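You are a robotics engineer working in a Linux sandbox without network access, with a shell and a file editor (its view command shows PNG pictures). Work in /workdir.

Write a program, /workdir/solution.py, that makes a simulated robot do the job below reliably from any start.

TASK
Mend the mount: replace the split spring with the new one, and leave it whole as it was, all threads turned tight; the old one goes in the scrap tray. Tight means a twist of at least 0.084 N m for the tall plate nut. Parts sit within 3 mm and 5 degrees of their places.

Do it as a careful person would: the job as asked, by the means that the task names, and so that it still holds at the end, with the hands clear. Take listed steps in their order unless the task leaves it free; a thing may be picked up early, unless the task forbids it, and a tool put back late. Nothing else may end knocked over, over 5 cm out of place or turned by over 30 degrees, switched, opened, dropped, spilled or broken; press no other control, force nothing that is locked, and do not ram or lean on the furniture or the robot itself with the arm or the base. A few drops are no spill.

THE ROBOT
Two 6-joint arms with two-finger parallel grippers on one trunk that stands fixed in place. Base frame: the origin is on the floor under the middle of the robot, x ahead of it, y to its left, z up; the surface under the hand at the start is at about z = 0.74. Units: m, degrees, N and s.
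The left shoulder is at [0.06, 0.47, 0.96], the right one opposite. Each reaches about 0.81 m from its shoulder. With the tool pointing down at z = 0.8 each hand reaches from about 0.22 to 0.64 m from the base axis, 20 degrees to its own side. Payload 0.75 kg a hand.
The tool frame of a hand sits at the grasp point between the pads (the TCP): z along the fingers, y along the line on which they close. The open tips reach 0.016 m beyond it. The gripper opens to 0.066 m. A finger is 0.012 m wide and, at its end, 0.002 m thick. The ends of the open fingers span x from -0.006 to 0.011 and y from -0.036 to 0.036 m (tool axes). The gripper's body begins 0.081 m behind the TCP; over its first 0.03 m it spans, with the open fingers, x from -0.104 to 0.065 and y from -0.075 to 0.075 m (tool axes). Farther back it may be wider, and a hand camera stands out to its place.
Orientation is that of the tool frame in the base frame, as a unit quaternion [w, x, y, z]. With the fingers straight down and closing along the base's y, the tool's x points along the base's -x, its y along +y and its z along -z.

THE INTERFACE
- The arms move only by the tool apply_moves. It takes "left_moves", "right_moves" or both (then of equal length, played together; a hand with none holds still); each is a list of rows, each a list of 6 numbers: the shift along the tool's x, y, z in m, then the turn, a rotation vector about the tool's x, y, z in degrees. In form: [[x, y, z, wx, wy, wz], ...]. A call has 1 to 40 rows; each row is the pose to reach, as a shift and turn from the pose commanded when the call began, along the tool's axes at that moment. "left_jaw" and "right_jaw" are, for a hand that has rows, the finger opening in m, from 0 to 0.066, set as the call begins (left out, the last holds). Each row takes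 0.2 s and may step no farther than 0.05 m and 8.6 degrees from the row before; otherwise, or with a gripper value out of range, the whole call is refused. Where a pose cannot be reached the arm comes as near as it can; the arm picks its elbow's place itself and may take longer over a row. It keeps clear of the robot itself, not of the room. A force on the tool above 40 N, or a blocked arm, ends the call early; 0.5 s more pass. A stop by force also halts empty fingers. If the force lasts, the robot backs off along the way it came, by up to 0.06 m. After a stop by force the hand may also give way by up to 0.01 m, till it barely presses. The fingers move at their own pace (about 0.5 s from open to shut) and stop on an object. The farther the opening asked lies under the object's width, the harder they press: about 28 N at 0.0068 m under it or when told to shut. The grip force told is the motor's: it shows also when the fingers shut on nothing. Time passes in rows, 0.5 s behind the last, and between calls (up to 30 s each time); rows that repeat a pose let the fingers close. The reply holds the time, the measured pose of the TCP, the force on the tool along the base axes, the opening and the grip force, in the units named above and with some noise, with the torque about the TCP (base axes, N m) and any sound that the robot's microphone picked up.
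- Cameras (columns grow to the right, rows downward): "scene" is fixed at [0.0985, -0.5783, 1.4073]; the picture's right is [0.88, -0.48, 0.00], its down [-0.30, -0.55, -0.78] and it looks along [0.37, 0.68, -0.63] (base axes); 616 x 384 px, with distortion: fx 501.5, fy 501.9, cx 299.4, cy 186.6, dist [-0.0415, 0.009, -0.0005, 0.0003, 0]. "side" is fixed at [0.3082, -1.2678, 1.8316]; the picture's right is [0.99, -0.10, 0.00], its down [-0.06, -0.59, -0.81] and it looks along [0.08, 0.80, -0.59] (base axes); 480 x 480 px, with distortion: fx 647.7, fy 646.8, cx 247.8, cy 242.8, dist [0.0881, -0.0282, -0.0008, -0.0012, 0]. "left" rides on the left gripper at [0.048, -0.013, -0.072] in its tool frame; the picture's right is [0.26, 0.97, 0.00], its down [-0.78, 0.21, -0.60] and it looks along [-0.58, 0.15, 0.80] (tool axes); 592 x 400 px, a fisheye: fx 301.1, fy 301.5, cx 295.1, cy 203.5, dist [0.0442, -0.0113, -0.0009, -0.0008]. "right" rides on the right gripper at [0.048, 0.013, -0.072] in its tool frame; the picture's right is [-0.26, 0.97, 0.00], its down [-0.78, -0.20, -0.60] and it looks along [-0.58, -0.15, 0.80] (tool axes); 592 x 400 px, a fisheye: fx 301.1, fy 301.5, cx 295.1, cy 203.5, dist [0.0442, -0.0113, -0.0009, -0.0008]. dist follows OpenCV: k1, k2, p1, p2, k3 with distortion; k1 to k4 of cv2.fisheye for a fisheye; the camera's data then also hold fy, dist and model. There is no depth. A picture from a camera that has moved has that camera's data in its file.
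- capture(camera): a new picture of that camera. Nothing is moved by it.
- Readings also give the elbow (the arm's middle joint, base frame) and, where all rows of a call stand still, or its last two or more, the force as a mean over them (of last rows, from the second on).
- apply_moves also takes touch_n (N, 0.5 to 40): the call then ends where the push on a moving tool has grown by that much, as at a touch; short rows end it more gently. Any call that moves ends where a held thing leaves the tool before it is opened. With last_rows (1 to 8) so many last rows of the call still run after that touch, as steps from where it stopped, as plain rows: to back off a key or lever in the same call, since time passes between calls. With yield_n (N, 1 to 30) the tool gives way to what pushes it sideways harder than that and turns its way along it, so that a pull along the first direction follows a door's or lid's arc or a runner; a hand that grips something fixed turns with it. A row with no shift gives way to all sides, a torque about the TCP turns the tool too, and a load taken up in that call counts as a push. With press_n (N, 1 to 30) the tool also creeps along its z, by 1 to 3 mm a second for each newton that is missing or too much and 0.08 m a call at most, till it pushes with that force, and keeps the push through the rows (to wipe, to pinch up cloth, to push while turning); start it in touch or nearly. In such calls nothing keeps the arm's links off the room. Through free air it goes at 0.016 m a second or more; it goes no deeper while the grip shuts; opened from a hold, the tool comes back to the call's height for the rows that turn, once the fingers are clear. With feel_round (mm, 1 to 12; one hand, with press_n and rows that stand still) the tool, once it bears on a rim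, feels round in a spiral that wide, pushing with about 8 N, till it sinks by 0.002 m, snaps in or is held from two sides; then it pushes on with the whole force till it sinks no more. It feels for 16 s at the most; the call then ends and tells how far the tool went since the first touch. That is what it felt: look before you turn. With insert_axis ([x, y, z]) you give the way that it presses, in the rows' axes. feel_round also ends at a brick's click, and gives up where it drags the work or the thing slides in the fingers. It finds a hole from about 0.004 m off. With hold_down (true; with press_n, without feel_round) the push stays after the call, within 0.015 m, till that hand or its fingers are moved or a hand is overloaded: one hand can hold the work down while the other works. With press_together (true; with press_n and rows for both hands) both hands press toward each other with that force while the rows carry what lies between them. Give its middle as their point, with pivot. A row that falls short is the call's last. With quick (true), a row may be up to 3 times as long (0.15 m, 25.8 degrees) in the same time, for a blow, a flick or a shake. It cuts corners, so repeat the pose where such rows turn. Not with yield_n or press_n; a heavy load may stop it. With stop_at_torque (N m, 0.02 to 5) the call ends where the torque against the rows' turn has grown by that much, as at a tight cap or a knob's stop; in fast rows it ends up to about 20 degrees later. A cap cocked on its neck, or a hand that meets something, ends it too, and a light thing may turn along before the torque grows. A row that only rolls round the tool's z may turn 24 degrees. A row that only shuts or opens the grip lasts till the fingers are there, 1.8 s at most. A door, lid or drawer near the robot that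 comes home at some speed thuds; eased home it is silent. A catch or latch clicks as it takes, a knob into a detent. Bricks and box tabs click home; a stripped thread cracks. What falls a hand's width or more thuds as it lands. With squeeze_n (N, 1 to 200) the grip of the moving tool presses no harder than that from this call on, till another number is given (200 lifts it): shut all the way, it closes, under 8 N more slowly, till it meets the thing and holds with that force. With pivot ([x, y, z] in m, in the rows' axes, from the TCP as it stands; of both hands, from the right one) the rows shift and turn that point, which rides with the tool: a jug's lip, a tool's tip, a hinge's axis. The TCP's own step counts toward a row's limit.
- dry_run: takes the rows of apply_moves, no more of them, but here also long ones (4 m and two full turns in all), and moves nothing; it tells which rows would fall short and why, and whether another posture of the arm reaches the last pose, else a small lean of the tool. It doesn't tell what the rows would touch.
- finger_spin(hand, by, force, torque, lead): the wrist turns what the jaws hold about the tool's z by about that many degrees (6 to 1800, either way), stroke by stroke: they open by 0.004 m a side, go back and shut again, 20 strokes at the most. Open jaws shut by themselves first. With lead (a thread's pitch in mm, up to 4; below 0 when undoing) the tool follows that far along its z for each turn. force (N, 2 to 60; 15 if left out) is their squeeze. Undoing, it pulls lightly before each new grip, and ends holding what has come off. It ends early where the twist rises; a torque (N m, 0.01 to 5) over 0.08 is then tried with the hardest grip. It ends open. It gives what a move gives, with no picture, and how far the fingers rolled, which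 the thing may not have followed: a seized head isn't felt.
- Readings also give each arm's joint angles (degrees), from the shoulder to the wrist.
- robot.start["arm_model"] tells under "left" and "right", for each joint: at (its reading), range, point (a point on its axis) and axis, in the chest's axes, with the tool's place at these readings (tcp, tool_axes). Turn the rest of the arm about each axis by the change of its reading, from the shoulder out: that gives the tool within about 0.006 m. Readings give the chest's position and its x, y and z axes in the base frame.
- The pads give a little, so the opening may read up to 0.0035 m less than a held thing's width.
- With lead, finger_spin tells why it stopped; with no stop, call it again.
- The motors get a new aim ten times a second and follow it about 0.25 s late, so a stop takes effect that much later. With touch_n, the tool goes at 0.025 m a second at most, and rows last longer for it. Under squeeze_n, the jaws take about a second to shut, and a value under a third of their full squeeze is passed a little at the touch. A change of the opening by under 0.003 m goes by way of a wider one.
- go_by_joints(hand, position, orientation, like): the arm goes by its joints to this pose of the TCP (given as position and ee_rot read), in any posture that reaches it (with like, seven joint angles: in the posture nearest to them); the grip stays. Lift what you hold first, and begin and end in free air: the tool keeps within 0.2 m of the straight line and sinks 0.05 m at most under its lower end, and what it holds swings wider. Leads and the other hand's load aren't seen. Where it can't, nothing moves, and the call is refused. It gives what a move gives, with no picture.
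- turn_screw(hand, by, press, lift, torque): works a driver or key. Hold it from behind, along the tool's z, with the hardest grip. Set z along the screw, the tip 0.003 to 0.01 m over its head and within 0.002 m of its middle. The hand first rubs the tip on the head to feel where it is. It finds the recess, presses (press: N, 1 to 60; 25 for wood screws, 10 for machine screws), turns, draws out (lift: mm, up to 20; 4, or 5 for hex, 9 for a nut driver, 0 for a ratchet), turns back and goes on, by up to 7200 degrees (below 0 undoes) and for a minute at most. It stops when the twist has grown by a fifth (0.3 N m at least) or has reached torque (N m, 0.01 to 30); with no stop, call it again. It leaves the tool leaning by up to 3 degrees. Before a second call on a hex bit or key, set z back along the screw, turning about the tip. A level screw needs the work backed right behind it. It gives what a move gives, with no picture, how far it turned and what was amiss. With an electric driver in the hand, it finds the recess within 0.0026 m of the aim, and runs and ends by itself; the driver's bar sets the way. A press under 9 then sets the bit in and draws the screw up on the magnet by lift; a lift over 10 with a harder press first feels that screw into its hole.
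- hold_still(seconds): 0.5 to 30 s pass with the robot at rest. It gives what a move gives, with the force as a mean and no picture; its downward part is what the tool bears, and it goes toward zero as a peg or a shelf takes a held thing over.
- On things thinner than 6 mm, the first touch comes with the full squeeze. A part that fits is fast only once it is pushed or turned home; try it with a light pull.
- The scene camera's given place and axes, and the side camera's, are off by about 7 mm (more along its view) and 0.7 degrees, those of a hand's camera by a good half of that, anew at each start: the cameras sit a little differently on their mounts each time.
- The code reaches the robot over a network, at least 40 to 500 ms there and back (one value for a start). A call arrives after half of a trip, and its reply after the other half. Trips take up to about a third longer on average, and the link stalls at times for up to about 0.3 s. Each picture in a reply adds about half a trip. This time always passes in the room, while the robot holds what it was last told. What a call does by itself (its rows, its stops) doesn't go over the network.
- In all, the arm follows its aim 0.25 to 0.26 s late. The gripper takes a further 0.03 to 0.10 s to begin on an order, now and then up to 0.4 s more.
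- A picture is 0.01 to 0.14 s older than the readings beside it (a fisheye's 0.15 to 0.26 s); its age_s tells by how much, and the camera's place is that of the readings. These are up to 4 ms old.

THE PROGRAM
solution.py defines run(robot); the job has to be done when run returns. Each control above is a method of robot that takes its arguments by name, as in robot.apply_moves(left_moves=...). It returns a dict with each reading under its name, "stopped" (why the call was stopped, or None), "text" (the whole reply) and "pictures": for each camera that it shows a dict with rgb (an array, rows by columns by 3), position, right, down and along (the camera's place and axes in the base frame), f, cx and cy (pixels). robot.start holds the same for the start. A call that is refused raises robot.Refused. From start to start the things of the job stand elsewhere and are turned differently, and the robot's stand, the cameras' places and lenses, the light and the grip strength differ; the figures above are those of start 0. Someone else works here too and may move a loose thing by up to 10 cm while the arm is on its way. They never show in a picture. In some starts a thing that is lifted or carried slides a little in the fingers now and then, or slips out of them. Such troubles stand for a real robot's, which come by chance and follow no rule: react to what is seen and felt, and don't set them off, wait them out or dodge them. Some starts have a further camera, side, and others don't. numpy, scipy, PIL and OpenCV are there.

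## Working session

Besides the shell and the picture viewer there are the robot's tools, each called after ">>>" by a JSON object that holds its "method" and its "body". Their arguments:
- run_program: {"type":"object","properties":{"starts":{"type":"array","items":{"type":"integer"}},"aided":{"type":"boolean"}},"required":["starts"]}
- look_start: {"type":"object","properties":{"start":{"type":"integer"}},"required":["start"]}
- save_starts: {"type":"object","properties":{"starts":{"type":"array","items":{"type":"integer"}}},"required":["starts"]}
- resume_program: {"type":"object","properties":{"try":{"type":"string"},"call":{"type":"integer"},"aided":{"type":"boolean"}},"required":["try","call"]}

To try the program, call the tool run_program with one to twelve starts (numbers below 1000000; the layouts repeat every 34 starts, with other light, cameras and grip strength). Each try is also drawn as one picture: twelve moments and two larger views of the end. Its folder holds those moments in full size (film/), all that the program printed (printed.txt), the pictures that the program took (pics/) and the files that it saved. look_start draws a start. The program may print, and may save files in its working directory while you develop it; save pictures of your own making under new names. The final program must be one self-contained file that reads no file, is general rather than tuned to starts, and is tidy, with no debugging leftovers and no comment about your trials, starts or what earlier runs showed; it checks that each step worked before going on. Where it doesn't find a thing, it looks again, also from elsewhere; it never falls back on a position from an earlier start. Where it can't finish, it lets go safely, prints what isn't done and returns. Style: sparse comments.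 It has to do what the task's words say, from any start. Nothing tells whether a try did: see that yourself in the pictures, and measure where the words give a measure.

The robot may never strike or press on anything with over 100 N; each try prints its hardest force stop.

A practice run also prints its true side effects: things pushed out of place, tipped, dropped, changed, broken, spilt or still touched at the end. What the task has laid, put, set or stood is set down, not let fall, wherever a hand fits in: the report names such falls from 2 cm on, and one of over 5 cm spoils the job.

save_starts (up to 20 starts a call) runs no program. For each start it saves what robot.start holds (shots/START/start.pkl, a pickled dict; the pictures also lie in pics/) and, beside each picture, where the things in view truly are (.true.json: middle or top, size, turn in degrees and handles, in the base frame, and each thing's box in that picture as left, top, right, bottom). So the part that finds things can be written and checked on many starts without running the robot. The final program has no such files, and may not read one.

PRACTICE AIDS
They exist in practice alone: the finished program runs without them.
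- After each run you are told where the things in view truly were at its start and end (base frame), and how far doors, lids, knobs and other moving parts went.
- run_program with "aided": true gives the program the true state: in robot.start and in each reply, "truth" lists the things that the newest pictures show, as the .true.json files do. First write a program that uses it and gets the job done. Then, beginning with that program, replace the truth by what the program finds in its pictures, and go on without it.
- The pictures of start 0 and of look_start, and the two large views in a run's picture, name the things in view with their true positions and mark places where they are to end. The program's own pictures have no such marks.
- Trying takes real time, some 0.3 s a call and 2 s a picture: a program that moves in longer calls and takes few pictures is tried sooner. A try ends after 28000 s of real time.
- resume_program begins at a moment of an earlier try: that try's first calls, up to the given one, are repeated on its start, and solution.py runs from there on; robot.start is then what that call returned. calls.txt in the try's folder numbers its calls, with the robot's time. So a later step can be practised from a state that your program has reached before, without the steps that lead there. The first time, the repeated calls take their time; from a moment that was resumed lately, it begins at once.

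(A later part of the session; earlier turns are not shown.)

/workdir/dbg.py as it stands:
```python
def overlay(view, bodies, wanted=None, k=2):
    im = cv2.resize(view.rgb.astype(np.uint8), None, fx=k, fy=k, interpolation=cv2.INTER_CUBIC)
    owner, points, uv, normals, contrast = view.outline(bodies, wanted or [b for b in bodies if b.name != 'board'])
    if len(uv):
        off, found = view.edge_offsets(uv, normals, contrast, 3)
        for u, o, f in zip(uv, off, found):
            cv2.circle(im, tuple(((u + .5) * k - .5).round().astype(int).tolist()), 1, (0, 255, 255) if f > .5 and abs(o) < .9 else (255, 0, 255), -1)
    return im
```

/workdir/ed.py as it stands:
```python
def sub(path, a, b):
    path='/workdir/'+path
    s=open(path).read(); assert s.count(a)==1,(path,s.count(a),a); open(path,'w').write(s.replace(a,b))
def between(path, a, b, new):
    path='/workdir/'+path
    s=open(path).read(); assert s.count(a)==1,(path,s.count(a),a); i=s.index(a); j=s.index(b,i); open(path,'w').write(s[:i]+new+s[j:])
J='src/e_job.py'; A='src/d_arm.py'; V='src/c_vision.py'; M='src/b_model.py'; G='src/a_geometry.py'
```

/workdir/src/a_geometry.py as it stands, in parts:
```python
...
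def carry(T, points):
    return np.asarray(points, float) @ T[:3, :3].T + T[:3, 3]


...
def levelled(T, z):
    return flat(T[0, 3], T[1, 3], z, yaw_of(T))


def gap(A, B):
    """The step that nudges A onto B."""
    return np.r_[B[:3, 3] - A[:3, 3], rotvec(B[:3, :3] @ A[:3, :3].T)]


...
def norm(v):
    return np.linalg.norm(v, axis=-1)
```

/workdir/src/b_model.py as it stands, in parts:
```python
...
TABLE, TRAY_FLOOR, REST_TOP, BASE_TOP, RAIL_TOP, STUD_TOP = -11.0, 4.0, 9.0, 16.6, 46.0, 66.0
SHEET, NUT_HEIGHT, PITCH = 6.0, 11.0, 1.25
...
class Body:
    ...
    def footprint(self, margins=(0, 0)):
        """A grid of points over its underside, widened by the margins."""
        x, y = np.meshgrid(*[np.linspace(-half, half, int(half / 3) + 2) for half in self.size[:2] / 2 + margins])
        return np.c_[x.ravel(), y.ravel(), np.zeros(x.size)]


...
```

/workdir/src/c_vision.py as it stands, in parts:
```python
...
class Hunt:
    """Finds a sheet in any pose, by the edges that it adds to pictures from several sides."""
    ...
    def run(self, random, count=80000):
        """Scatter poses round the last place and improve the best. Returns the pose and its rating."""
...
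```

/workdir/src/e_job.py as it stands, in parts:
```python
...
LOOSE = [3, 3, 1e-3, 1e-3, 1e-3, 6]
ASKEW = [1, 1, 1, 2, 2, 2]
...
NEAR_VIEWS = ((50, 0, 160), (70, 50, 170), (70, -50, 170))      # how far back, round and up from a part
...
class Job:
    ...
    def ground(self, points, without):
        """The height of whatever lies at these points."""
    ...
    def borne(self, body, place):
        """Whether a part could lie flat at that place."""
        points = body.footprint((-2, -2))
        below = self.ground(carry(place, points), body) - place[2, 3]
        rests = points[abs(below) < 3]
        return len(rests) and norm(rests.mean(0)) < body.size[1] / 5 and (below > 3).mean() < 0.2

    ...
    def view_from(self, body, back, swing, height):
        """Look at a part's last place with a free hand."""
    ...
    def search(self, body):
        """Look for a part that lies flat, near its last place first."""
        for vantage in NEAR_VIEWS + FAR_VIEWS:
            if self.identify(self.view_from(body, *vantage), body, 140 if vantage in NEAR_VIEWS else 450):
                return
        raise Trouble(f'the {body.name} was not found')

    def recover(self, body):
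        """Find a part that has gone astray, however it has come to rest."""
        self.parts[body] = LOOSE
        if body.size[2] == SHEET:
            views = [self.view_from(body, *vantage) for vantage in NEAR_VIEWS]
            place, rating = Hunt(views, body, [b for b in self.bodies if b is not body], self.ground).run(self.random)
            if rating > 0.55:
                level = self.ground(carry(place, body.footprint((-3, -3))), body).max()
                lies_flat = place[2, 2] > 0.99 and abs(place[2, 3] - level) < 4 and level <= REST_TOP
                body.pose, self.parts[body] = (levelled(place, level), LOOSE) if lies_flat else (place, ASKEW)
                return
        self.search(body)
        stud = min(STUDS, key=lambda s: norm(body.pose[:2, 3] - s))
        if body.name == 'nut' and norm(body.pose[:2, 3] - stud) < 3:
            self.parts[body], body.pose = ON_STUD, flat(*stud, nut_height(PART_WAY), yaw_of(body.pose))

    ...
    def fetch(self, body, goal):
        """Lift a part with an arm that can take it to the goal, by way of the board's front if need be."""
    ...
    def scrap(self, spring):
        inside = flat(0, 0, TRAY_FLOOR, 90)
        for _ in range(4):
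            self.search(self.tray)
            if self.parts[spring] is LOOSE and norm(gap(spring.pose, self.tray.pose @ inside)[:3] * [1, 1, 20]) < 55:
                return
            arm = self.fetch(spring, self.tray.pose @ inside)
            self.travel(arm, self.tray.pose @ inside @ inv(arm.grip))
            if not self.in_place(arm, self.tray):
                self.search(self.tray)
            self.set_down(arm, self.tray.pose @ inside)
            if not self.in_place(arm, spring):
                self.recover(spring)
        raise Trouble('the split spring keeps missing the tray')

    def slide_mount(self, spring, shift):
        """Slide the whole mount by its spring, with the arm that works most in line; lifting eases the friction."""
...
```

View /workdir/tmp/a.jpg

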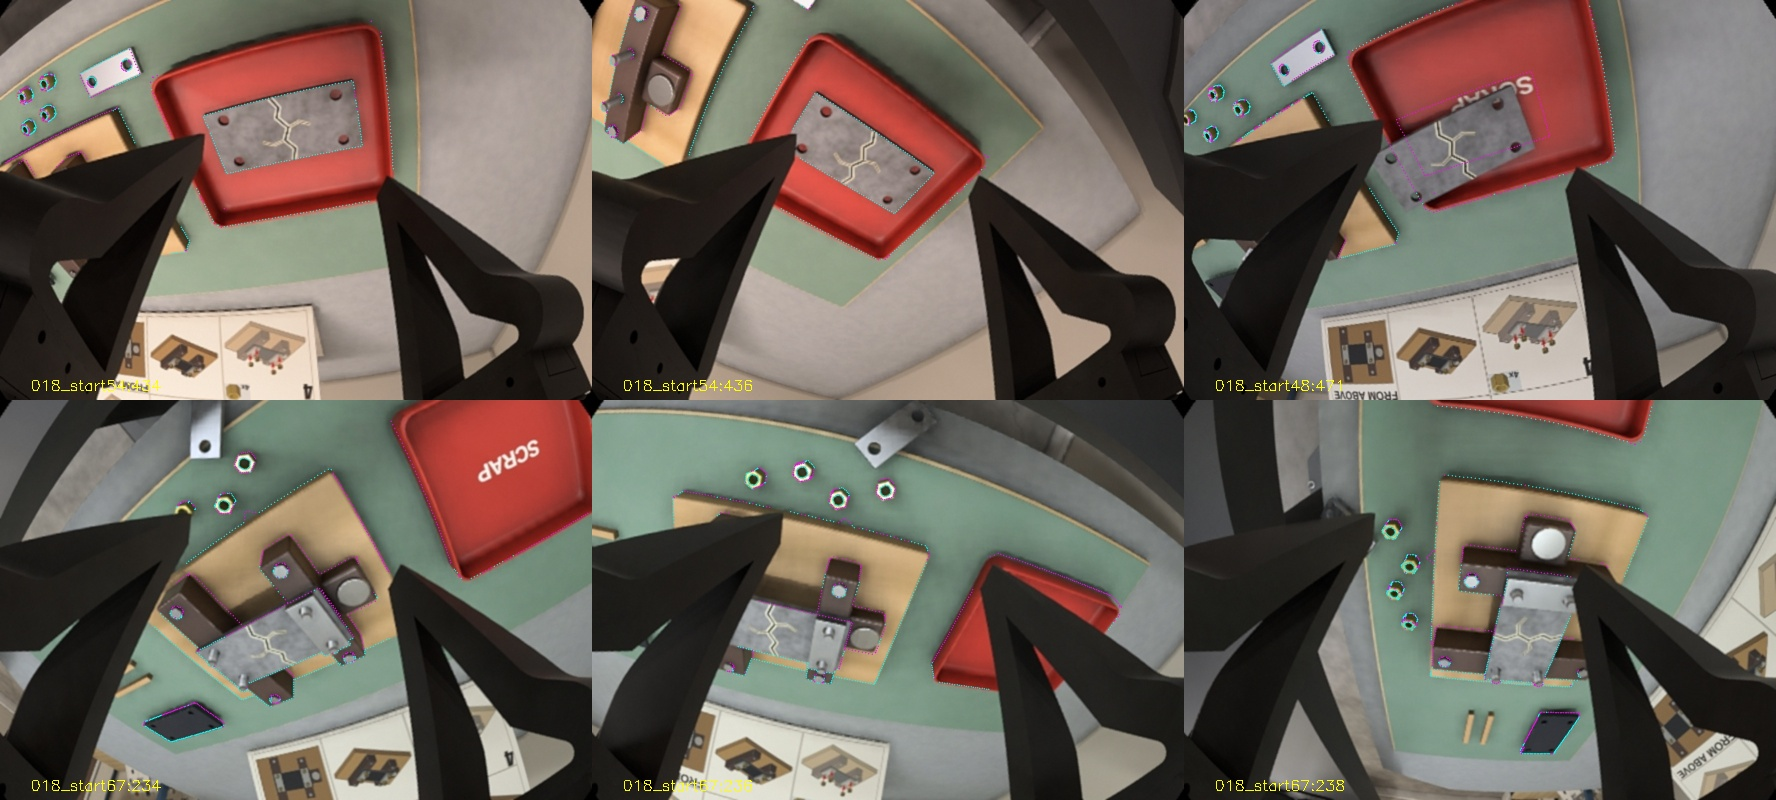

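```bash
cd /workdir && cat > t34.py <<'E'
import re,glob,collections,sys
rows=[]
for f in sorted(glob.glob('runs/01[3-9]_start*/trace.txt')+glob.glob('runs/02*_start*/trace.txt')):
    L=open(f).read().split('\n'); cur=None
    for i,l in enumerate(L):
        m=re.search(r'> (reach_for|retrieve) \((?:\w+, )?([a-z ]+)\[ *([-\d.]+) +([-\d.]+) +([-\d.]+)',l)
        if m: what=(m.group(1),m.group(2),float(m.group(5)))
        m=re.search(r'jaws (\w) t\[ *[-\d.]+ +[-\d.]+ +([-\d.]+) *\].* o([\d.]+)/(\d+)',l)
        if m and int(m.group(4))>10 and float(m.group(3))>10:
            cur=dict(run=f.split('/')[1],how=what[0],name=what[1],z=what[2],tip=float(m.group(2))-what[2],F=int(m.group(4)),end='?',G=[],n=l.split()[0]); rows.append(cur)
        elif m and cur and cur['end']=='?': cur['end']='ok'
        if cur and cur['end']=='?':
            if 'left the tool' in l: cur['end']='SLIP'
            if 'INJECT drop' in l: cur['end']='inj'
            m=re.search(r'grip \[(.*?)\] G\[ *([-\d.]+) +([-\d.]+)',l)
            if m: cur['G'].append((float(m.group(3)),[float(x) for x in m.group(1).split()]))
C=collections.defaultdict(lambda:[0,0])
for r in rows:
    k=(r['name'],r['how'],'board' if r['z']<5 else 'rests' if r['z']<12 else 'high'); C[k][0]+=1; C[k][1]+=r['end']=='SLIP'
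    if r['end']=='SLIP' and r['name']!='nut': print(r['run'],r['n'],k,'tip %.1f'%r['tip'],r['F'])
for k in sorted(C): print(k,C[k])
print('slides')
for r in rows:
    for g,d in r['G']:
        if abs(d[1])>2.2 or abs(d[2])>6: print(r['run'],r['n'],r['name'],r['z'],'tip %.1f'%r['tip'],g,d)
E
python t34.py
```

```text
013_start19 #359 ('plate', 'reach_for', 'board') tip 0.4 33
013_start20 #318 ('plate', 'reach_for', 'board') tip 0.2 20
014_start25 #311 ('new spring', 'reach_for', 'board') tip 1.0 33
016_start43 #301 ('split spring', 'reach_for', 'high') tip -5.2 34
017_start54 #263 ('plate', 'reach_for', 'high') tip 0.5 33
018_start41 #428 ('split spring', 'reach_for', 'board') tip 0.2 32
018_start48 #277 ('plate', 'reach_for', 'board') tip 0.1 33
018_start48 #440 ('split spring', 'reach_for', 'board') tip 0.4 33
018_start48 #464 ('split spring', 'reach_for', 'board') tip 3.7 32
018_start60 #448 ('split spring', 'reach_for', 'board') tip 0.3 33
('new spring', 'reach_for', 'board') [6, 1]
('new spring', 'reach_for', 'high') [11, 0]
('new spring', 'reach_for', 'rests') [32, 0]
('nut', 'reach_for', 'board') [104, 2]
('nut', 'reach_for', 'high') [4, 4]
('plate', 'reach_for', 'board') [84, 3]
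('plate', 'reach_for', 'high') [137, 1]
('plate', 'reach_for', 'rests') [1, 0]
('plate', 'retrieve', 'board') [3, 0]
('plate', 'retrieve', 'high') [15, 0]
('plate', 'retrieve', 'rests') [1, 0]
('split spring', 'reach_for', 'board') [11, 4]
('split spring', 'reach_for', 'high') [94, 1]
('split spring', 'retrieve', 'high') [9, 0]
slides
013_start1 #387 plate -0.0 tip -0.3 18.4 [-1.8, 2.6, -1.1]
013_start18 #214 plate 52.0 tip 0.1 19.3 [-0.8, 3.0, 2.2]
013_start19 #429 plate 58.0 tip -2.2 16.5 [-0.9, 1.9, -11.9]
013_start19 #429 plate 58.0 tip -2.2 21.6 [-0.7, 5.1, 9.7]
013_start20 #213 plate 52.0 tip -0.2 18.6 [0.7, 2.5, 2.8]
013_start20 #286 new spring 9.0 tip -1.6 19.6 [-1.3, 4.3, -0.3]
013_start20 #335 plate 4.0 tip 0.9 19.2 [-1.4, 2.3, 1.6]
013_start23 #272 split spring 46.0 tip -1.1 13.1 [-1.0, -2.3, 0.2]
013_start23 #332 plate -0.0 tip 0.4 19.9 [-0.6, 3.5, -0.4]
013_start25 #298 split spring 46.0 tip -3.3 14.8 [6.9, 3.5, 0.6]
013_start33 #270 split spring 46.0 tip -1.8 17.8 [6.0, 3.2, 1.1]
013_start5 #295 split spring 46.0 tip -2.7 13.6 [-6.0, -0.2, 10.1]
013_start5 #295 split spring 46.0 tip -2.7 12.7 [0.2, -0.9, -15.2]
013_start5 #295 split spring 46.0 tip -2.7 12.2 [-6.1, -0.5, 10.8]
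013_start5 #295 split spring 46.0 tip -2.7 12.3 [-5.9, -0.4, -18.3]
013_start6 #295 split spring 46.0 tip -3.0 13.7 [-6.0, -0.3, 10.3]
013_start6 #295 split spring 46.0 tip -3.0 14.0 [6.1, 0.4, -10.4]
013_start6 #295 split spring 46.0 tip -3.0 13.9 [-0.0, -0.1, 10.5]
013_start6 #295 split spring 46.0 tip -3.0 13.3 [-5.9, -0.6, -11.3]
014_start2 #217 plate 52.0 tip -0.6 19.1 [1.8, 3.3, 0.8]
014_start23 #349 plate -0.0 tip 0.3 19.5 [0.0, 3.1, -0.3]
014_start23 #383 plate -0.0 tip 0.2 18.6 [-0.5, 2.7, -3.4]
014_start3 #319 split spring 46.0 tip -3.6 10.3 [0.5, -3.1, -0.5]
014_start7 #233 plate 52.0 tip 0.0 18.8 [0.6, 2.6, 2.0]
014_start7 #307 new spring 9.0 tip -4.5 10.6 [-4.4, -2.9, 0.0]
014_start7 #307 new spring 9.0 tip -4.5 2.9 [-11.9, -7.8, -0.2]
015_start31 #299 split spring 46.0 tip -1.2 12.9 [0.0, -2.4, 0.3]
016_start2 #386 plate -0.0 tip -0.2 18.8 [0.6, 2.9, -0.3]
016_start25 #247 plate 52.0 tip 0.2 18.7 [0.9, 2.3, 2.9]
016_start27 #279 split spring 46.0 tip -3.2 18.1 [-0.4, 5.0, 0.7]
016_start43 #253 plate 52.0 tip -0.9 17.8 [-0.2, 2.3, 0.4]
016_start43 #316 split spring 46.0 tip -2.2 17.6 [-0.4, 3.5, 0.6]
017_start48 #319 split spring 37.0 tip -1.9 14.8 [-0.1, 2.3, 0.1]
017_start53 #246 plate 52.0 tip -0.3 18.5 [-0.6, 2.8, 1.6]
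017_start54 #419 plate -0.0 tip 0.2 18.6 [-0.5, 2.3, -0.2]
017_start59 #265 plate 19.0 tip -5.8 13.6 [-0.4, -2.6, 1.5]
018_start61 #400 split spring -0.0 tip 0.4 19.7 [-0.2, 3.0, 0.1]
018_start66 #422 split spring -0.0 tip 0.2 19.8 [0.0, 3.8, 0.2]
```

```bash
cd /workdir && cat > t35.py <<'E'
import re,glob,sys
for f in sorted(glob.glob('runs/%s_start*/trace.txt'%sys.argv[1])):
    out=[]; L=open(f).read().split('\n'); ind=None
    for l in L:
        d=len(l)-len(l.lstrip())
        if ind is not None and d<=ind:
            out.append('  ret F%d..%d o%s %s'%(min(F),max(F),o,last)); ind=None
        if 'HUNT' in l: out.append(re.sub(r' +',' ',l).replace('[ ','['))
        if '> retrieve' in l: ind=d; F=[];o='';last=''
        elif ind is not None:
            m=re.search(r'Fz(-?\d+)',l)
            if m: F.append(int(m.group(1)))
            m=re.search(r'jaws.* o([\d.]+)/',l)
            if m: o+=m.group(1)+' '
            if 'LOOK' in l: last=' '.join(re.findall(r' (?:pl|sp|ne)\d+/\d+',l))
            if '!!' in l: o+='!! '
    print(f.split('/')[1]); print('\n'.join(out).replace('\n  ret',' | ret'))
E
python t35.py 018
cat > e10.py <<'E'
from ed import *
sub(J, '''        return len(rests) and norm(''', '''        return body is self.tray or len(rests) and norm(''')
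between(J, "        self.parts[body] = LOOSE\n        if body.size[2] == SHEET:", "        self.search(body)\n        stud", '''        self.parts[body], before = LOOSE, body.pose
        for _ in range(2 if body.size[2] == SHEET else 0):
            views = [self.view_from(body, *vantage) for vantage in NEAR_VIEWS]
            place, rating = Hunt(views, body, [b for b in self.bodies if b is not body], self.ground).run(self.random)
            level = self.ground(carry(place, body.footprint((-3, -3))), body).max()
            body.pose = levelled(place, level)
            if rating > 0.55:
                if place[2, 2] < 0.99 or abs(place[2, 3] - level) > 4 or level > REST_TOP:
                    body.pose, self.parts[body] = place, ASKEW
                return
        body.pose = before
''')
between(J, "            if self.parts[spring] is LOOSE and norm(gap(spring.pose", "            arm = self.fetch(spring", "")
sub(J, '''                self.recover(spring)
''', '''                self.recover(spring)
            if self.parts[spring] is LOOSE and norm(gap(spring.pose, self.tray.pose @ inside)[:3]) < 30:
                return
''')
E
python e10.py
```

```text
018_start36
 HUNT plate [-106.1 98. 8.4] n [-0. 22. 98.] x [31. 93. -21.] rating 0.87 | ret F-8..10 o23.2 34.2   pl112/112
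 HUNT plate [-52.9 115. 16.9] n [4. 56. 82.] x [89. 35. -29.] rating 0.83 | ret F-7..16 o23.1 34.2   pl86/87
 HUNT split spring [-23. 206.1 20.7] n [-4. 23. 97.] x [-1. 97. -23.] rating 0.70
018_start41
 HUNT plate [-90.9 21. 19.6] n [-26. 9. 96.] x [89. -36. 27.] rating 0.76 | ret F-6..9 o23.1 33.9   pl85/89
 HUNT plate [2. 82.1 39.9] n [-2. 6. 100.] x [99. 12. 2.] rating 0.83 | ret F-6..8 o57.4 66.2   pl95/112
 HUNT split spring [10.1 -1.3 63.5] n [-52. 0. 85.] x [0. 100. -0.] rating 0.72 | ret F-8..7 o57.3 66.0   sp117/118
 HUNT split spring [133.6 94.1 3.9] n [-1. 0. 100.] x [1. -100. 0.] rating 0.94
018_start45
 HUNT plate [-31.7 -75.4 19.9] n [-2. -6. 100.] x [100. -4. 2.] rating 0.85 | ret F-7..11 o57.2 65.9   pl112/112
 HUNT plate [-75.1 157.8 2.9] n [-3. -4. 100.] x [100. 5. 3.] rating 0.88 | ret F-8..10 o57.1 65.7   pl89/112
 HUNT split spring [0.4 13.5 68.5] n [0. -0. 100.] x [-2. 100. 0.] rating 0.79 | ret F-7..10 o56.9 66.0   sp106/106
018_start48
 HUNT plate [-63.4 -100.5 19.7] n [-4. -9. 99.] x [100. -3. 3.] rating 0.85 | ret F-8..10 o22.9 34.2   pl112/112
 HUNT plate [-66.3 -139. 2.1] n [-1. -7. 100.] x [100. -1. 1.] rating 0.95
 HUNT plate [26.6 116.1 18. ] n [-5. 51. 86.] x [68. -62. 40.] rating 0.82 | ret F-7..12 o23.1 34.2   pl112/112
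 HUNT split spring [1.5 5.9 69. ] n [0. 0. 100.] x [1. 100. -0.] rating 0.77 | ret F-7..10 o57.2 65.8   sp112/112
 HUNT split spring [136.4 105.2 2.9] n [-2. 1. 100.] x [0. 100. -1.] rating 0.94
 HUNT split spring [4. 209.4 21.2] n [-2. 24. 97.] x [-7. 97. -24.] rating 0.70
018_start52
 HUNT plate [-54.6 -174.1 3. ] n [-0. -1. 100.] x [91. -41. -0.] rating 0.60
 HUNT plate [-5.1 27.4 54.9] n [0. -0. 100.] x [100. -3. -0.] rating 0.86 | ret F-7..14 o23.2 34.3   pl112/112
 HUNT split spring [1.8 94.2 38.6] n [-0. 57. 82.] x [-1. 82. -57.] rating 0.87 | ret F-7..9 o57.5 66.2   sp144/144
018_start53
 HUNT plate [-4.1 -47.9 69.4] n [-2. 3. 100.] x [100. -0. 2.] rating 0.78 | ret F-6..8 o23.0 33.9   pl112/112
 HUNT plate [3.6 147. 2.9] n [-0. -1. 100.] x [100. 9. 1.] rating 0.84 | ret F-8..11 o57.1 66.0   pl101/112
018_start54
 HUNT plate [0.2 -101.3 20.6] n [0. 4. 100.] x [100. -9. 0.] rating 0.79 | ret F-7..11 o23.1 34.1   pl112/112
 HUNT plate [-70.4 93.5 20.6] n [-3. 3. 100.] x [64. 77. -1.] rating 0.88 | ret F-8..12 o22.9 34.0   pl112/112
 HUNT split spring [-0.4 27.1 56.6] n [0. -63. 78.] x [1. -78. -63.] rating 0.78 | ret F-8..8 o57.0 66.0   sp143/144
018_start57
 HUNT plate [3.3 -47.4 69. ] n [-1. 0. 100.] x [100. 2. 1.] rating 0.83 | ret F-7..8 o22.7 33.8   pl112/112
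 HUNT split spring [-3.9 -6.4 69. ] n [-2. -0. 100.] x [-0. 100. 0.] rating 0.85 | ret F-8..8 o57.1 66.2   sp114/114
018_start60
 HUNT plate [-28. -1.9 54.6] n [2. -1. 100.] x [91. 40. -1.] rating 0.85 | ret F-8..10 o23.1 33.6   pl112/112
 HUNT plate [-4.2 43.3 69.6] n [-1. 6. 100.] x [100. 0. 1.] rating 0.79 | ret F-7..10 o23.1 33.9   pl112/112
 HUNT split spring [3. -4.9 68.2] n [-1. 0. 100.] x [0. 100. -0.] rating 0.75 | ret F-6..9 o57.1 66.1   sp118/118
 HUNT split spring [-6. 284.8 20.5] n [-4. -19. 98.] x [-8. 98. 19.] rating 0.59
018_start61
 HUNT plate [-113. 96.1 2.1] n [-3. 2. 100.] x [-3. 100. -2.] rating 0.95
 HUNT plate [-58.8 114. 18.9] n [1. 65. 76.] x [87. 36. -32.] rating 0.88 | ret F-8..8 o57.7 66.1   pl103/112
 HUNT split spring [-6.2 -4.4 69.4] n [-0. -0. 100.] x [0. 100. 0.] rating 0.77 | ret F-7..8 o56.9 65.8   sp111/111
 HUNT split spring [-23. 245.8 5.7] n [-2. 0. 100.] x [-1. 100. -0.] rating 0.90
018_start66
 HUNT plate [-39.4 -77.9 20.6] n [-0. -6. 100.] x [100. -0. 0.] rating 0.88 | ret F-7..10 o57.1 66.1   pl112/112
 HUNT plate [17.5 147.3 3. ] n [0. 0. 100.] x [100. 2. -0.] rating 0.88 | ret F-7..14 o57.3 65.7   pl107/112
 HUNT split spring [2.6 -0.7 69.3] n [-0. -1. 100.] x [-0. 100. 1.] rating 0.80 | ret F-6..10 o57.0 65.9   sp112/113
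018_start67
 HUNT plate [-165.5 56.3 0.2] n [-23. -9. 97.] x [-79. 60. -14.] rating 0.53
```

```bash
cd /workdir && ls && wc -l src/*.py && cat mk.sh exp1.py exp3.py
```

```text
ba.py
bench.py
common.py
dbg.py
dev.py
e1.py
e10.py
e2.py
e3.py
e4.py
e5.py
e6.py
e7.py
e8.py
e9.py
ed.py
exp1.py
exp2.py
exp3.py
fing.py
geo.py
hunt.py
load.py
mk.sh
mont.py
old
p1.py
pics
runs
sec.sh
shots
solution.py
src
start0
t1.py
t10.py
t11.py
t12.py
t13.py
t14.py
t15.py
t2.py
t20.py
t21.py
t22.py
t23.py
t24.py
t25.py
t26.py
t27.py
t28.py
t29.py
t3.py
t31.py
t32.py
t33.py
t34.py
t35.py
t4.py
t5.py
t6.py
t7.py
t8.py
t9.py
tmp
tools.py
vis0.py
   86 src/a_geometry.py
  135 src/b_model.py
  369 src/c_vision.py
  236 src/d_arm.py
  766 src/e_job.py
 1592 total
#!/bin/bash
cd /workdir; cat src/*.py dbg.py dev.py "$@" > solution.py; python -c "import ast;ast.parse(open('solution.py').read())"
def experiment(robot):
    final_run(robot)
# dev only: the job up to the plates, with a drop in nearly every carry of a sheet
import zlib
def experiment(robot):
    rng = np.random.default_rng(zlib.crc32(repr(robot.start['left_position']).encode()) + 7)
    S = dict(mode=None, tray=False)
    def drop(arm):
        b = arm.held; S['mode'] = None
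        print('INJECT drop', b.name, (arm.tool @ arm.grip)[:3, 3].round(), robot.n); tr('INJECT drop', b.name, (arm.tool @ arm.grip)[:3, 3].round())
        arm.jaws(min(66, arm.opening + 3.5), 1)
        raise Dropped('-')
    @wrap_method(Job, 'persist')
    def _(old, job, step, body, *a):
        S['mode'] = None if body.name == 'nut' else rng.choice(['lift', 'carry', 'none'], p=[.4, .5, .1])
        return old(job, step, body, *a)
    @wrap_method(Job, 'lift')
    def _(old, job, arm):
        old(job, arm)
        if S['mode'] == 'lift':
            arm.move(nudged(arm.tool, [*rng.normal(size=2) * 5, -rng.uniform(0, 25), 0, 0, 0]))
            drop(arm)
    @wrap_method(Job, 'travel')
    def _(old, job, arm, target, **k):
        if arm.held and S['mode'] == 'carry' and norm(target[:2, 3] - arm.tool[:2, 3]) > 60:
            job.make_way(arm)
            arm.move(nudged(arm.tool, gap(arm.tool, at_height(target, CRUISE)) * rng.uniform(0.1, 0.85)))
            drop(arm)
        if arm.held is job.old and not S['tray'] and rng.random() < 0.4:
            S['tray'] = True
            job.tray.pose = job.tray.pose @ flat(rng.uniform(-50, 60), rng.uniform(-25, 50), 0, rng.uniform(-15, 15))
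            print('INJECT tray', job.tray.pose[:3, 3].round(), robot.n); tr('INJECT tray', job.tray.pose[:3, 3].round())
        return old(job, arm, target, **k)
    steps = Job.steps
    Job.steps = lambda job: steps(job)[:-5]
    final_run(robot)
```

```bash
cd /workdir && sed -n 1,420p src/e_job.py
```

```text
# ---------------------------------------------------------------- the job

# How far a part may lie from where it is expected, along and about its own axes.
ON_STUD = [1e-3, 1e-3, 0.7, 1e-3, 1e-3, 10]
ON_STUDS = [0.7, 0.7, 0.1, 1e-3, 1e-3, 1]
LOOSE = [3, 3, 1e-3, 1e-3, 1e-3, 6]
ASKEW = [1, 1, 1, 2, 2, 2]
NUT_IN_HAND = [2, 0.3, 1e-3, 1e-3, 1e-3, 0.5]
SHEET_IN_HAND = [3, 0.4, 1.5, 0.5, 3, 0.7]

REACH = 576.0                  # the stretch up to which an arm moves finely
CRUISE = 118.0                 # the height of the TCP on its way
SEAT = RAIL_TOP + 2 * SHEET    # where a tight nut stands
THREAD = 2160.0                # the turn from a tight nut to a free one
PART_WAY = 1500.0              # the turn assumed for a nut that is found high on its stud
ROLL_END = 166.0
TIGHT_LAG = 2.0                # the wrist trails its command by this much at about 0.25 N m
TIGHT_TWIST = 0.2              # N m as read: the 0.084 asked for, with room for friction and noise
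NEAR_VIEWS = ((50, 0, 160), (70, 50, 170), (70, -50, 170))      # how far back, round and up from a part
FAR_VIEWS = ((100, 0, 260), (60, 70, 260), (60, -70, 260))
LEVELS = (0.0, REST_TOP, TABLE, TRAY_FLOOR, BASE_TOP, RAIL_TOP, RAIL_TOP + SHEET, SEAT, STUD_TOP)


def good(score, least, share=0.4):
    return score[0] >= least and score[0] >= share * score[1]


def nut_height(turned):
    """Where a nut stands that is turned so far from tight."""
    return SEAT + PITCH * np.clip(turned, 0, THREAD) / 360


def grasp(body, turn, lean=0.0):
    """The tool's pose in the frame of a body that it grips. A lean lifts the camera's side."""
    tips, middle = dict(nut=(4, 1), plate=(0.5, 3)).get(body.name, (-1.5, 3))
    return flat(0, 0, tips, turn) @ pose(rotation=rot((0, lean, 0)) @ DOWN) @ pose((-middle, 0, -TIP))


def clearance(body):
    return min(66.0, body.size[1] + 10)


class Job:
    def __init__(self, robot):
        self.robot = robot
        self.compass, self.random = Compass(), np.random.default_rng(0)
        self.left, self.right = self.arms = Arm(robot, 'left', self.compass), Arm(robot, 'right', self.compass)
        self.board, self.mount = make_board(), make_mount()
        self.old = make_sheet('split spring', 'steel', 123, 58, flat(0, 0, RAIL_TOP, 90))
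        self.new = make_sheet('new spring', 'black', 123, 58, flat(95, -240, REST_TOP, 90))
        self.tray = make_tray(flat(-25, 250, 0))
        self.plates = [make_sheet('plate', 'steel', 58, 24, flat(0, y, RAIL_TOP + SHEET)) for y in (-46, 46)]
        self.nuts = [make_nut(flat(x, y, SEAT)) for x, y in STUDS]
        self.parts = {self.new: LOOSE, self.tray: LOOSE, self.old: ON_STUDS,
                      **dict.fromkeys(self.plates, ON_STUDS), **dict.fromkeys(self.nuts, ON_STUD)}

    @property
    def bodies(self):
        return [self.board, self.mount, *self.parts]

    def other(self, arm):
        return self.left if arm is self.right else self.right

    def ground(self, points, without):
        """The height of whatever lies at these points."""
        height = np.full(len(points), TABLE)
        for body in self.bodies:
            if body not in (without, self.left.held, self.right.held):
                local = carry(inv(body.pose), points)
                height = np.max([height] + [body.pose[2, 3] + prism.top_over(local) for prism in body.prisms], 0)
        return height

    # ---- looking

    def find_mount(self, arm, view):
        """Look for the mount anywhere within reach. Returns the tool's pose in the world, or None."""
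        if arm.held:
            view.place(view.tool, arm)
            view.hide(arm.held)
        view.tool, fits = arm.reading, []
        for place in islice(view.likely_places(self.mount, view.patches('wood'), (400, 0), 250, 750.0), 3):
            for turn in (0, 180):
                view.tool = inv(place @ flat(0, 0, 0, turn)) @ arm.reading
                fixed = [self.mount] + [b for b in self.parts if self.parts[b] in (ON_STUD, ON_STUDS)]
                score = view.fit([self.board] + fixed, dict.fromkeys(fixed), [40, 40, 40, 8, 8, 8], None,
                                 (16, 14, 10, 6, 4, 3, 3))
                if good(score[self.mount], 150, 0.58):
                    fits.append((score[self.mount][0], view.tool))
        return max(fits, key=lambda f: f[0])[1] if fits else None

    def survey(self, arm):
        """Look for the mount from several places high over the table."""
        for x, y in ((330, 90), (280, 40), (330, 160), (380, 60)):
            self.make_way(arm)
            arm.move(arm.to_world(pose((x, np.copysign(y, arm.points[1, 1]), 980), DOWN)))
            tool = self.find_mount(arm, arm.view())
            if tool is not None:
                return tool
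        raise Trouble('the mount was not found')

    def get_bearings(self):
        """Tie both arms to the mount; they must agree on where it stands."""
        unsure = []
        for arm in self.arms:
            picture = self.robot.start['pictures'][arm.side]
            arm.eye = find_eye(picture, arm.side)
            tool = self.find_mount(arm, View(picture, arm.reading, arm.eye, arm.opening))
            if tool is None:
                unsure.append(arm)
            else:
                arm.seen_at(tool)
            arm.resync()
        for _ in range(3):
            for arm in unsure:
                arm.seen_at(self.survey(arm))
            if norm(gap(*(arm.to_reading(np.eye(4)) for arm in self.arms))) < 70:
                return
            unsure, self.compass.pairs = self.arms, []
        raise Trouble('the two hands see the mount in different places')

    def mount_moved(self, back):
        """Carry what has stayed behind into the mount's new frame."""
        for body in [self.board] + [b for b in self.parts if self.parts[b] is LOOSE]:
            body.pose = back @ body.pose
        for gauge in (self.compass, *self.arms):
            gauge.shift_world(back)

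    def relocate(self, arm):
        """Find the mount anew."""
        tool = self.survey(arm)
        back = levelled(tool, 0) @ inv(levelled(arm.tool, 0))
        if norm(gap(arm.tool, tool) * [1, 1, 0, 0, 0, 3]) > 25:
            self.mount_moved(back)
        arm.seen_at(tool)

    def look(self, arm, subject=None):
        """Take a picture, and correct the arm's pose and that of the parts in view.

        Returns the view and the bodies that showed where they were expected.
        """
        view, best, least = arm.view(), arm.tool, 40
        view.place(best, arm)
        for shift in (np.zeros(3), view.sweep(self.bodies, self.mount, 30)):
            view.place(pose(-shift) @ arm.tool, arm)
            score = view.fit(self.bodies, {self.mount: None}, [5, 5, 5, 1.5, 1.5, 2], arm.held, (14, 8, 5, 3))[self.mount]
            if good(score, least, 0.3):
                best, least = view.tool, 1.15 * score[0] + 15
        view.place(best, arm)
        before = {b: b.pose for b in self.parts if b is not arm.held and norm(b.pose[:2, 3] - arm.tool[:2, 3]) < 130}
        if subject in before and self.parts[subject] is LOOSE:
            subject.pose = pose(view.sweep(self.bodies, subject, min(30, subject.size[0]))) @ subject.pose
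        slack = {self.mount: None, **{b: self.parts[b] for b in before}}
        score = view.fit(self.bodies, slack, [5, 5, 3, 1.5, 1.5, 1.5], arm.held)
        seen = [b for b in before if good(score[b], 15)]
        if good(score[self.mount], 60):
            seen.append(self.mount)
            arm.seen_at(view.tool)
        elif subject in seen and score[subject][0] >= 40 and self.parts[subject] is LOOSE:
            # A loose part tells the hand's height and lean, but not where on the board both are.
            back = pose((arm.tool - view.tool)[:3, 3] * [1, 1, 0])
            seen, subject.pose = [subject], back @ subject.pose
            arm.seen_at(back @ view.tool, False)
        else:
            seen = []
        for body in before:
            if body not in seen:
                body.pose = before[body]
        view.place(arm.tool, arm)
        if arm.held and self.check_grip(arm, view):
            seen.append(arm.held)
        return view, seen

    def check_grip(self, arm, view):
        """Find how the held part lies in the fingers: it may have slid along them, or tipped."""
        body, fits = arm.held, []
        if body.name == 'nut':
            rounds, reaches = [[(0, 0, 0)], [(x, 0, 0) for x in (-3, 3, -6, 6)]], (7, 5, 3)
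        else:
            along, reaches = np.array([0, -2, 2, -1, 1, -3, 3]) * body.size[0] / 16, (14, 7, 4, 3)
            rounds = [product(along, [0], [0]), product(along[:3], (0, -5, -10), range(-27, 28, 9))]
        for starts in rounds:
            for x, z, tilt in starts:
                body.pose = view.tool @ nudged(arm.grip @ flat(x, 0, 0), (0, 0, z, 0, tilt, 0))
                score = view.fit(self.bodies, {body: self.parts[body]}, reaches=reaches)[body]
                if good(score, 6):
                    merit = score[0] - 0.3 * score[1] - abs(x) / 3 - abs(z) - abs(tilt) / 2
                    fits.append((merit, good(score, 25, 0.65), inv(view.tool) @ body.pose))
            _, sure, grip = max(fits, key=lambda f: f[0], default=(0, False, arm.grip))
            if sure:
                break
        arm.grip, body.pose = grip, view.tool @ grip
        return bool(fits)

    def borne(self, body, place):
        """Whether a part could lie flat at that place."""
        points = body.footprint((-2, -2))
        below = self.ground(carry(place, points), body) - place[2, 3]
        rests = points[abs(below) < 3]
        return body is self.tray or len(rests) and norm(rests.mean(0)) < body.size[1] / 5 and (below > 3).mean() < 0.2

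    def identify(self, view, body, radius):
        """Look in a picture for a part that lies flat on anything within that distance of its last place."""
        def try_out(place, least, share):
            body.pose = place @ flat(0, 0, 0, body.period * round(wrap(yaw_of(before) - yaw_of(place)) / body.period))
            score = view.fit(self.bodies, {body: np.multiply(LOOSE, 2.5)})[body]
            if good(score, least, share):
                fits.append((score[0] ** 2 / score[1], body.pose))

        before, fits = body.pose, []
        levels = (0.0,) if body is self.tray else LEVELS
        for level in levels:
            if self.borne(body, levelled(before, level)):
                try_out(levelled(before, level), 15, 0.4)
        view.balance(self.bodies)
        for other in self.parts:
            if other is not body and (other.stuff == body.stuff or other in (arm.held for arm in self.arms)):
                view.hide(other)
        patches = view.patches(body.stuff, [b for b in self.bodies if b is not body and body is not self.tray])
        for level in levels:
            places = view.likely_places(body, patches, before[:2, 3], radius, level)
            for place in islice((place for place in places if self.borne(body, place)), 6):
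                try_out(place, 35 if body.name == 'nut' else 60, 0.55)
        body.pose = max(fits, key=lambda f: f[0])[1] if fits else before
        return bool(fits)

    def view_from(self, body, back, swing, height):
        """Look at a part's last place with a free hand."""
        place = flat(*body.pose[:2, 3], 0)
        arm = min((a for a in self.arms if not a.held), key=lambda a: a.stretch(place @ grasp(body, 0)))
        way = place[:2, 3] - arm.shoulder
        over = place @ flat(0, 0, height, np.degrees(np.arctan2(way[1], way[0])) + swing) @ pose((-back, 0, 0), DOWN)
        over[0, 3] = max(over[0, 3], -170)
        while arm.stretch(over) > REACH:
            over[:2, 3] += 0.02 * (arm.shoulder - over[:2, 3])
        self.make_way(arm)
        arm.move(over, jaw=66)
        return self.look(arm)[0]

    def search(self, body):
        """Look for a part that lies flat, near its last place first."""
        for vantage in NEAR_VIEWS + FAR_VIEWS:
            if self.identify(self.view_from(body, *vantage), body, 140 if vantage in NEAR_VIEWS else 450):
                return
        raise Trouble(f'the {body.name} was not found')

    def recover(self, body):
        """Find a part that has gone astray, however it has come to rest."""
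        self.parts[body], before = LOOSE, body.pose
        for _ in range(2 if body.size[2] == SHEET else 0):
            views = [self.view_from(body, *vantage) for vantage in NEAR_VIEWS]
            place, rating = Hunt(views, body, [b for b in self.bodies if b is not body], self.ground).run(self.random)
            level = self.ground(carry(place, body.footprint((-3, -3))), body).max()
            body.pose = levelled(place, level)
            if rating > 0.55:
                if place[2, 2] < 0.99 or abs(place[2, 3] - level) > 4 or level > REST_TOP:
                    body.pose, self.parts[body] = place, ASKEW
                return
        body.pose = before
        self.search(body)
        stud = min(STUDS, key=lambda s: norm(body.pose[:2, 3] - s))
        if body.name == 'nut' and norm(body.pose[:2, 3] - stud) < 3:
            self.parts[body], body.pose = ON_STUD, flat(*stud, nut_height(PART_WAY), yaw_of(body.pose))

    def in_place(self, arm, body):
        """Whether a part plainly shows where it is thought to be."""
        view, _ = self.look(arm)
        return good(view.fit(self.bodies, {body: None})[body], 15, 0.7)

    def spot(self, arm, body):
        """See to it that a part's place is known. False if the arm had to go and search."""
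        view, seen = self.look(arm, body)
        if self.parts[body] is not LOOSE:
            if self.mount in seen:
                return True
            self.relocate(arm)
        elif body in seen or self.identify(view, body, 130):
            return True
        else:
            self.recover(body)
        return False

    # ---- moving

    def rise(self, arm):
        if arm.tool[2, 3] < CRUISE - 12:
            arm.move(at_height(arm.tool, CRUISE), pace=15)

    def rest(self, arm):
        home = arm.to_world(pose((260, np.copysign(270, arm.points[1, 1]), 1010), DOWN))
        if norm(arm.tool[:3, 3] - home[:3, 3]) > 40:
            self.rise(arm)
            arm.move(home)

    def make_way(self, arm):
        self.rest(self.other(arm))
        self.rise(arm)

    def travel(self, arm, target, **options):
        """Go to the cruising height over the target."""
        self.make_way(arm)
        arm.move(at_height(target, CRUISE), **options)

    def crowded(self, body, place):
        """Whether anything stands where open fingers need room round a body at that place."""
        funnel = carry(place, np.vstack([body.footprint((6 + 0.2 * h, 12 + 0.4 * h)) + UP * h for h in (1, 9, 15, 26)]))
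        return (self.ground(funnel, body) > funnel[:, 2]).any()

    def blocked(self, tool, opening, body):
        """How much of the open hand would lie in other things than that body."""
        points = carry(tool, hand_points(opening))
        return (self.ground(points, body) - points[:, 2]).clip(0, 8).sum()

    def hindrance(self, arm, tool, opening, body):
        """How ill a hand fits at a pose: blocked, leaning, far out or at the end of its roll."""
        lean, excess = np.degrees(np.arccos(np.clip(-tool[2, 2], -1, 1))), max(0.0, arm.stretch(tool) - REACH)
        if lean > 45 or excess > 40:
            return np.inf
        return 2 * self.blocked(tool, opening, body) + lean + excess + 100 * (abs(arm.roll_for(tool)) > 150)

    def effort(self, arm, body, place, hold):
        """How awkward a grasp is: far out, at the end of the wrist's roll, facing away from the mount, or cramped."""
        tool = place @ hold
        facing = tool[:2, 0] @ tool[:2, 3] / (norm(tool[:2, 3]) + 30)
        excess = max(0.0, arm.stretch(tool) - REACH)
        cramped = body.name == 'nut' and self.crowded(body, flat(*place[:3, 3], yaw_of(tool)))
        return 3 * excess - 3 * facing + (excess < 30 and 100 * (abs(arm.roll_for(tool)) > 150)) + 60 * cramped

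    def placing(self, arm, body, place, hold):
        """The effort of putting the body there, and its pose; a nut may face any way."""
        places = [place @ flat(0, 0, 0, turn) for turn in range(0, 360, 60 if body.name == 'nut' else 360)]
        return min(((self.effort(arm, body, p, hold), p) for p in places), key=lambda c: c[0])

    def plan(self, body, goal, arms):
        """The arm and the grasp with which the body is best taken to the goal."""
        def cost(arm, turn, lean):
            hold = grasp(body, turn, lean)
            return lean + self.effort(arm, body, body.pose, hold) + min(self.placing(arm, body, goal, hold)[0], 70)

        leans = (0,) if body.name == 'nut' else range(0, 31, 3)
        choices = [(arm, turn, lean) for arm in arms for turn in np.arange(0, 360, body.period) for lean in leans]
        arm, turn, lean = min(choices, key=lambda c: cost(*c))
        return arm, grasp(body, turn, lean)

    def reach_for(self, arm, body, hold):
        """Bring the open fingers round a part. Fails where it has moved."""
        def over(height):
            return body.pose @ flat(0, 0, height) @ hold

        def tips_over(tool):
            return carry(inv(body.pose) @ tool, (-2.5, 0, TIP))[2]

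        expected = body.pose
        self.travel(arm, over(0), jaw=66)
        for height in (24, 13):
            if not self.spot(arm, body) or norm(gap(expected, body.pose)) > 25:
                return False
            if height > 20:
                arm.move(over(height), pace=15, jaw=clearance(body))
        arm.move(over(13), pace=5)
        arm.settle(over(13), 1.8, 4)
        beside = carry(body.pose, [(0, side * (body.size[1] / 2 + 4), 0) for side in (-1, 1)])
        if self.parts[body] is ON_STUD or (self.ground(beside, body) < beside[:, 2] - 2).all():
            arm.move(over(0), pace=4)
            arm.settle(over(0), 1.5, 2)
            return True
        arm.touch_down(over(1.5 - tips_over(over(0))))
        if abs(tips_over(arm.tool)) <= 5:
            arm.seen_at(raised(arm.tool, -tips_over(arm.tool)), False)
            arm.relax(0.7)
        elif tips_over(arm.tool) < 0:
            arm.move(over(0), pace=4)
        return tips_over(arm.tool) <= 5

    def take_over(self, arm, body):
        """Note a part as held; the fingers have drawn it into their middle."""
        grip = inv(arm.tool) @ body.pose
        across = min((rot(UP * a) @ [0, 1, 0] for a in np.arange(0, 360, body.period)), key=lambda v: -(grip[:3, :3] @ v)[1])
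        turn = np.degrees(np.arctan2(-across[0], across[1])) if body.name == 'nut' else 0.0
        R = grip[:3, :3] @ rot(UP * turn)
        R = Rotation.align_vectors([[0, np.sign(R[1, 1]), 0]], [R[:, 1]])[0].as_matrix() @ R
        arm.held, arm.grip = body, pose(grip[:3, 3] * [1, 0, 1], R)
        self.parts[body] = NUT_IN_HAND if body.name == 'nut' else SHEET_IN_HAND

    def let_go(self, arm, slack, level):
        body = arm.held
        arm.relax()
        body.pose = levelled(arm.tool @ arm.grip, level)
        arm.held, self.parts[body] = None, slack
        arm.jaws(min(66.0, arm.opening + 11), 2)
        arm.move(raised(arm.tool, 30), pace=8)

    def pick(self, body, goal, arms=None):
        """Grip a part so that it can be taken to the goal. Returns the arm."""
        for _ in range(8):
            arm, hold = self.plan(body, goal, arms or self.arms)
            hemmed_in = (self.parts[body] is LOOSE and body.size[2] == SHEET
                         and self.blocked(raised(body.pose @ hold, 2), clearance(body), body) > 20)
            if hemmed_in or self.parts[body] is ASKEW:
                self.retrieve(body)
            elif self.reach_for(arm, body, hold):
                arm.jaws(0, 3)
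                if -2.5 < arm.opening - body.size[1] < 0.2:
                    self.take_over(arm, body)
                    return arm
                arm.jaws(clearance(body), 2)
        raise Trouble(f'the {body.name} could not be gripped')

    def retrieve(self, body):
        """Take a sheet that lies askew or hemmed in to a free place, by whatever grip there is room for."""
        def hold(turn, shift, lean):
            return flat(0, 0, SHEET / 2, turn) @ pose((shift, 0, 0), rot((0, lean, 0)) @ DOWN) @ pose((-3, 0, 4 - TIP))

        def over(height):
            return body.pose @ hold(turn, shift, lean) @ flat(0, 0, -height)

        choices = []
        for arm, turn, part, lean in product(self.arms, (0, 90, 180, 270), (0, -0.2, 0.2, -0.38, 0.38), range(-90, 91, 15)):
            run, span = body.size[[1, 0]] if turn % 180 else body.size[:2]
            shift, opening = part * run, min(66.0, span + 10)
            if span < 60:
```

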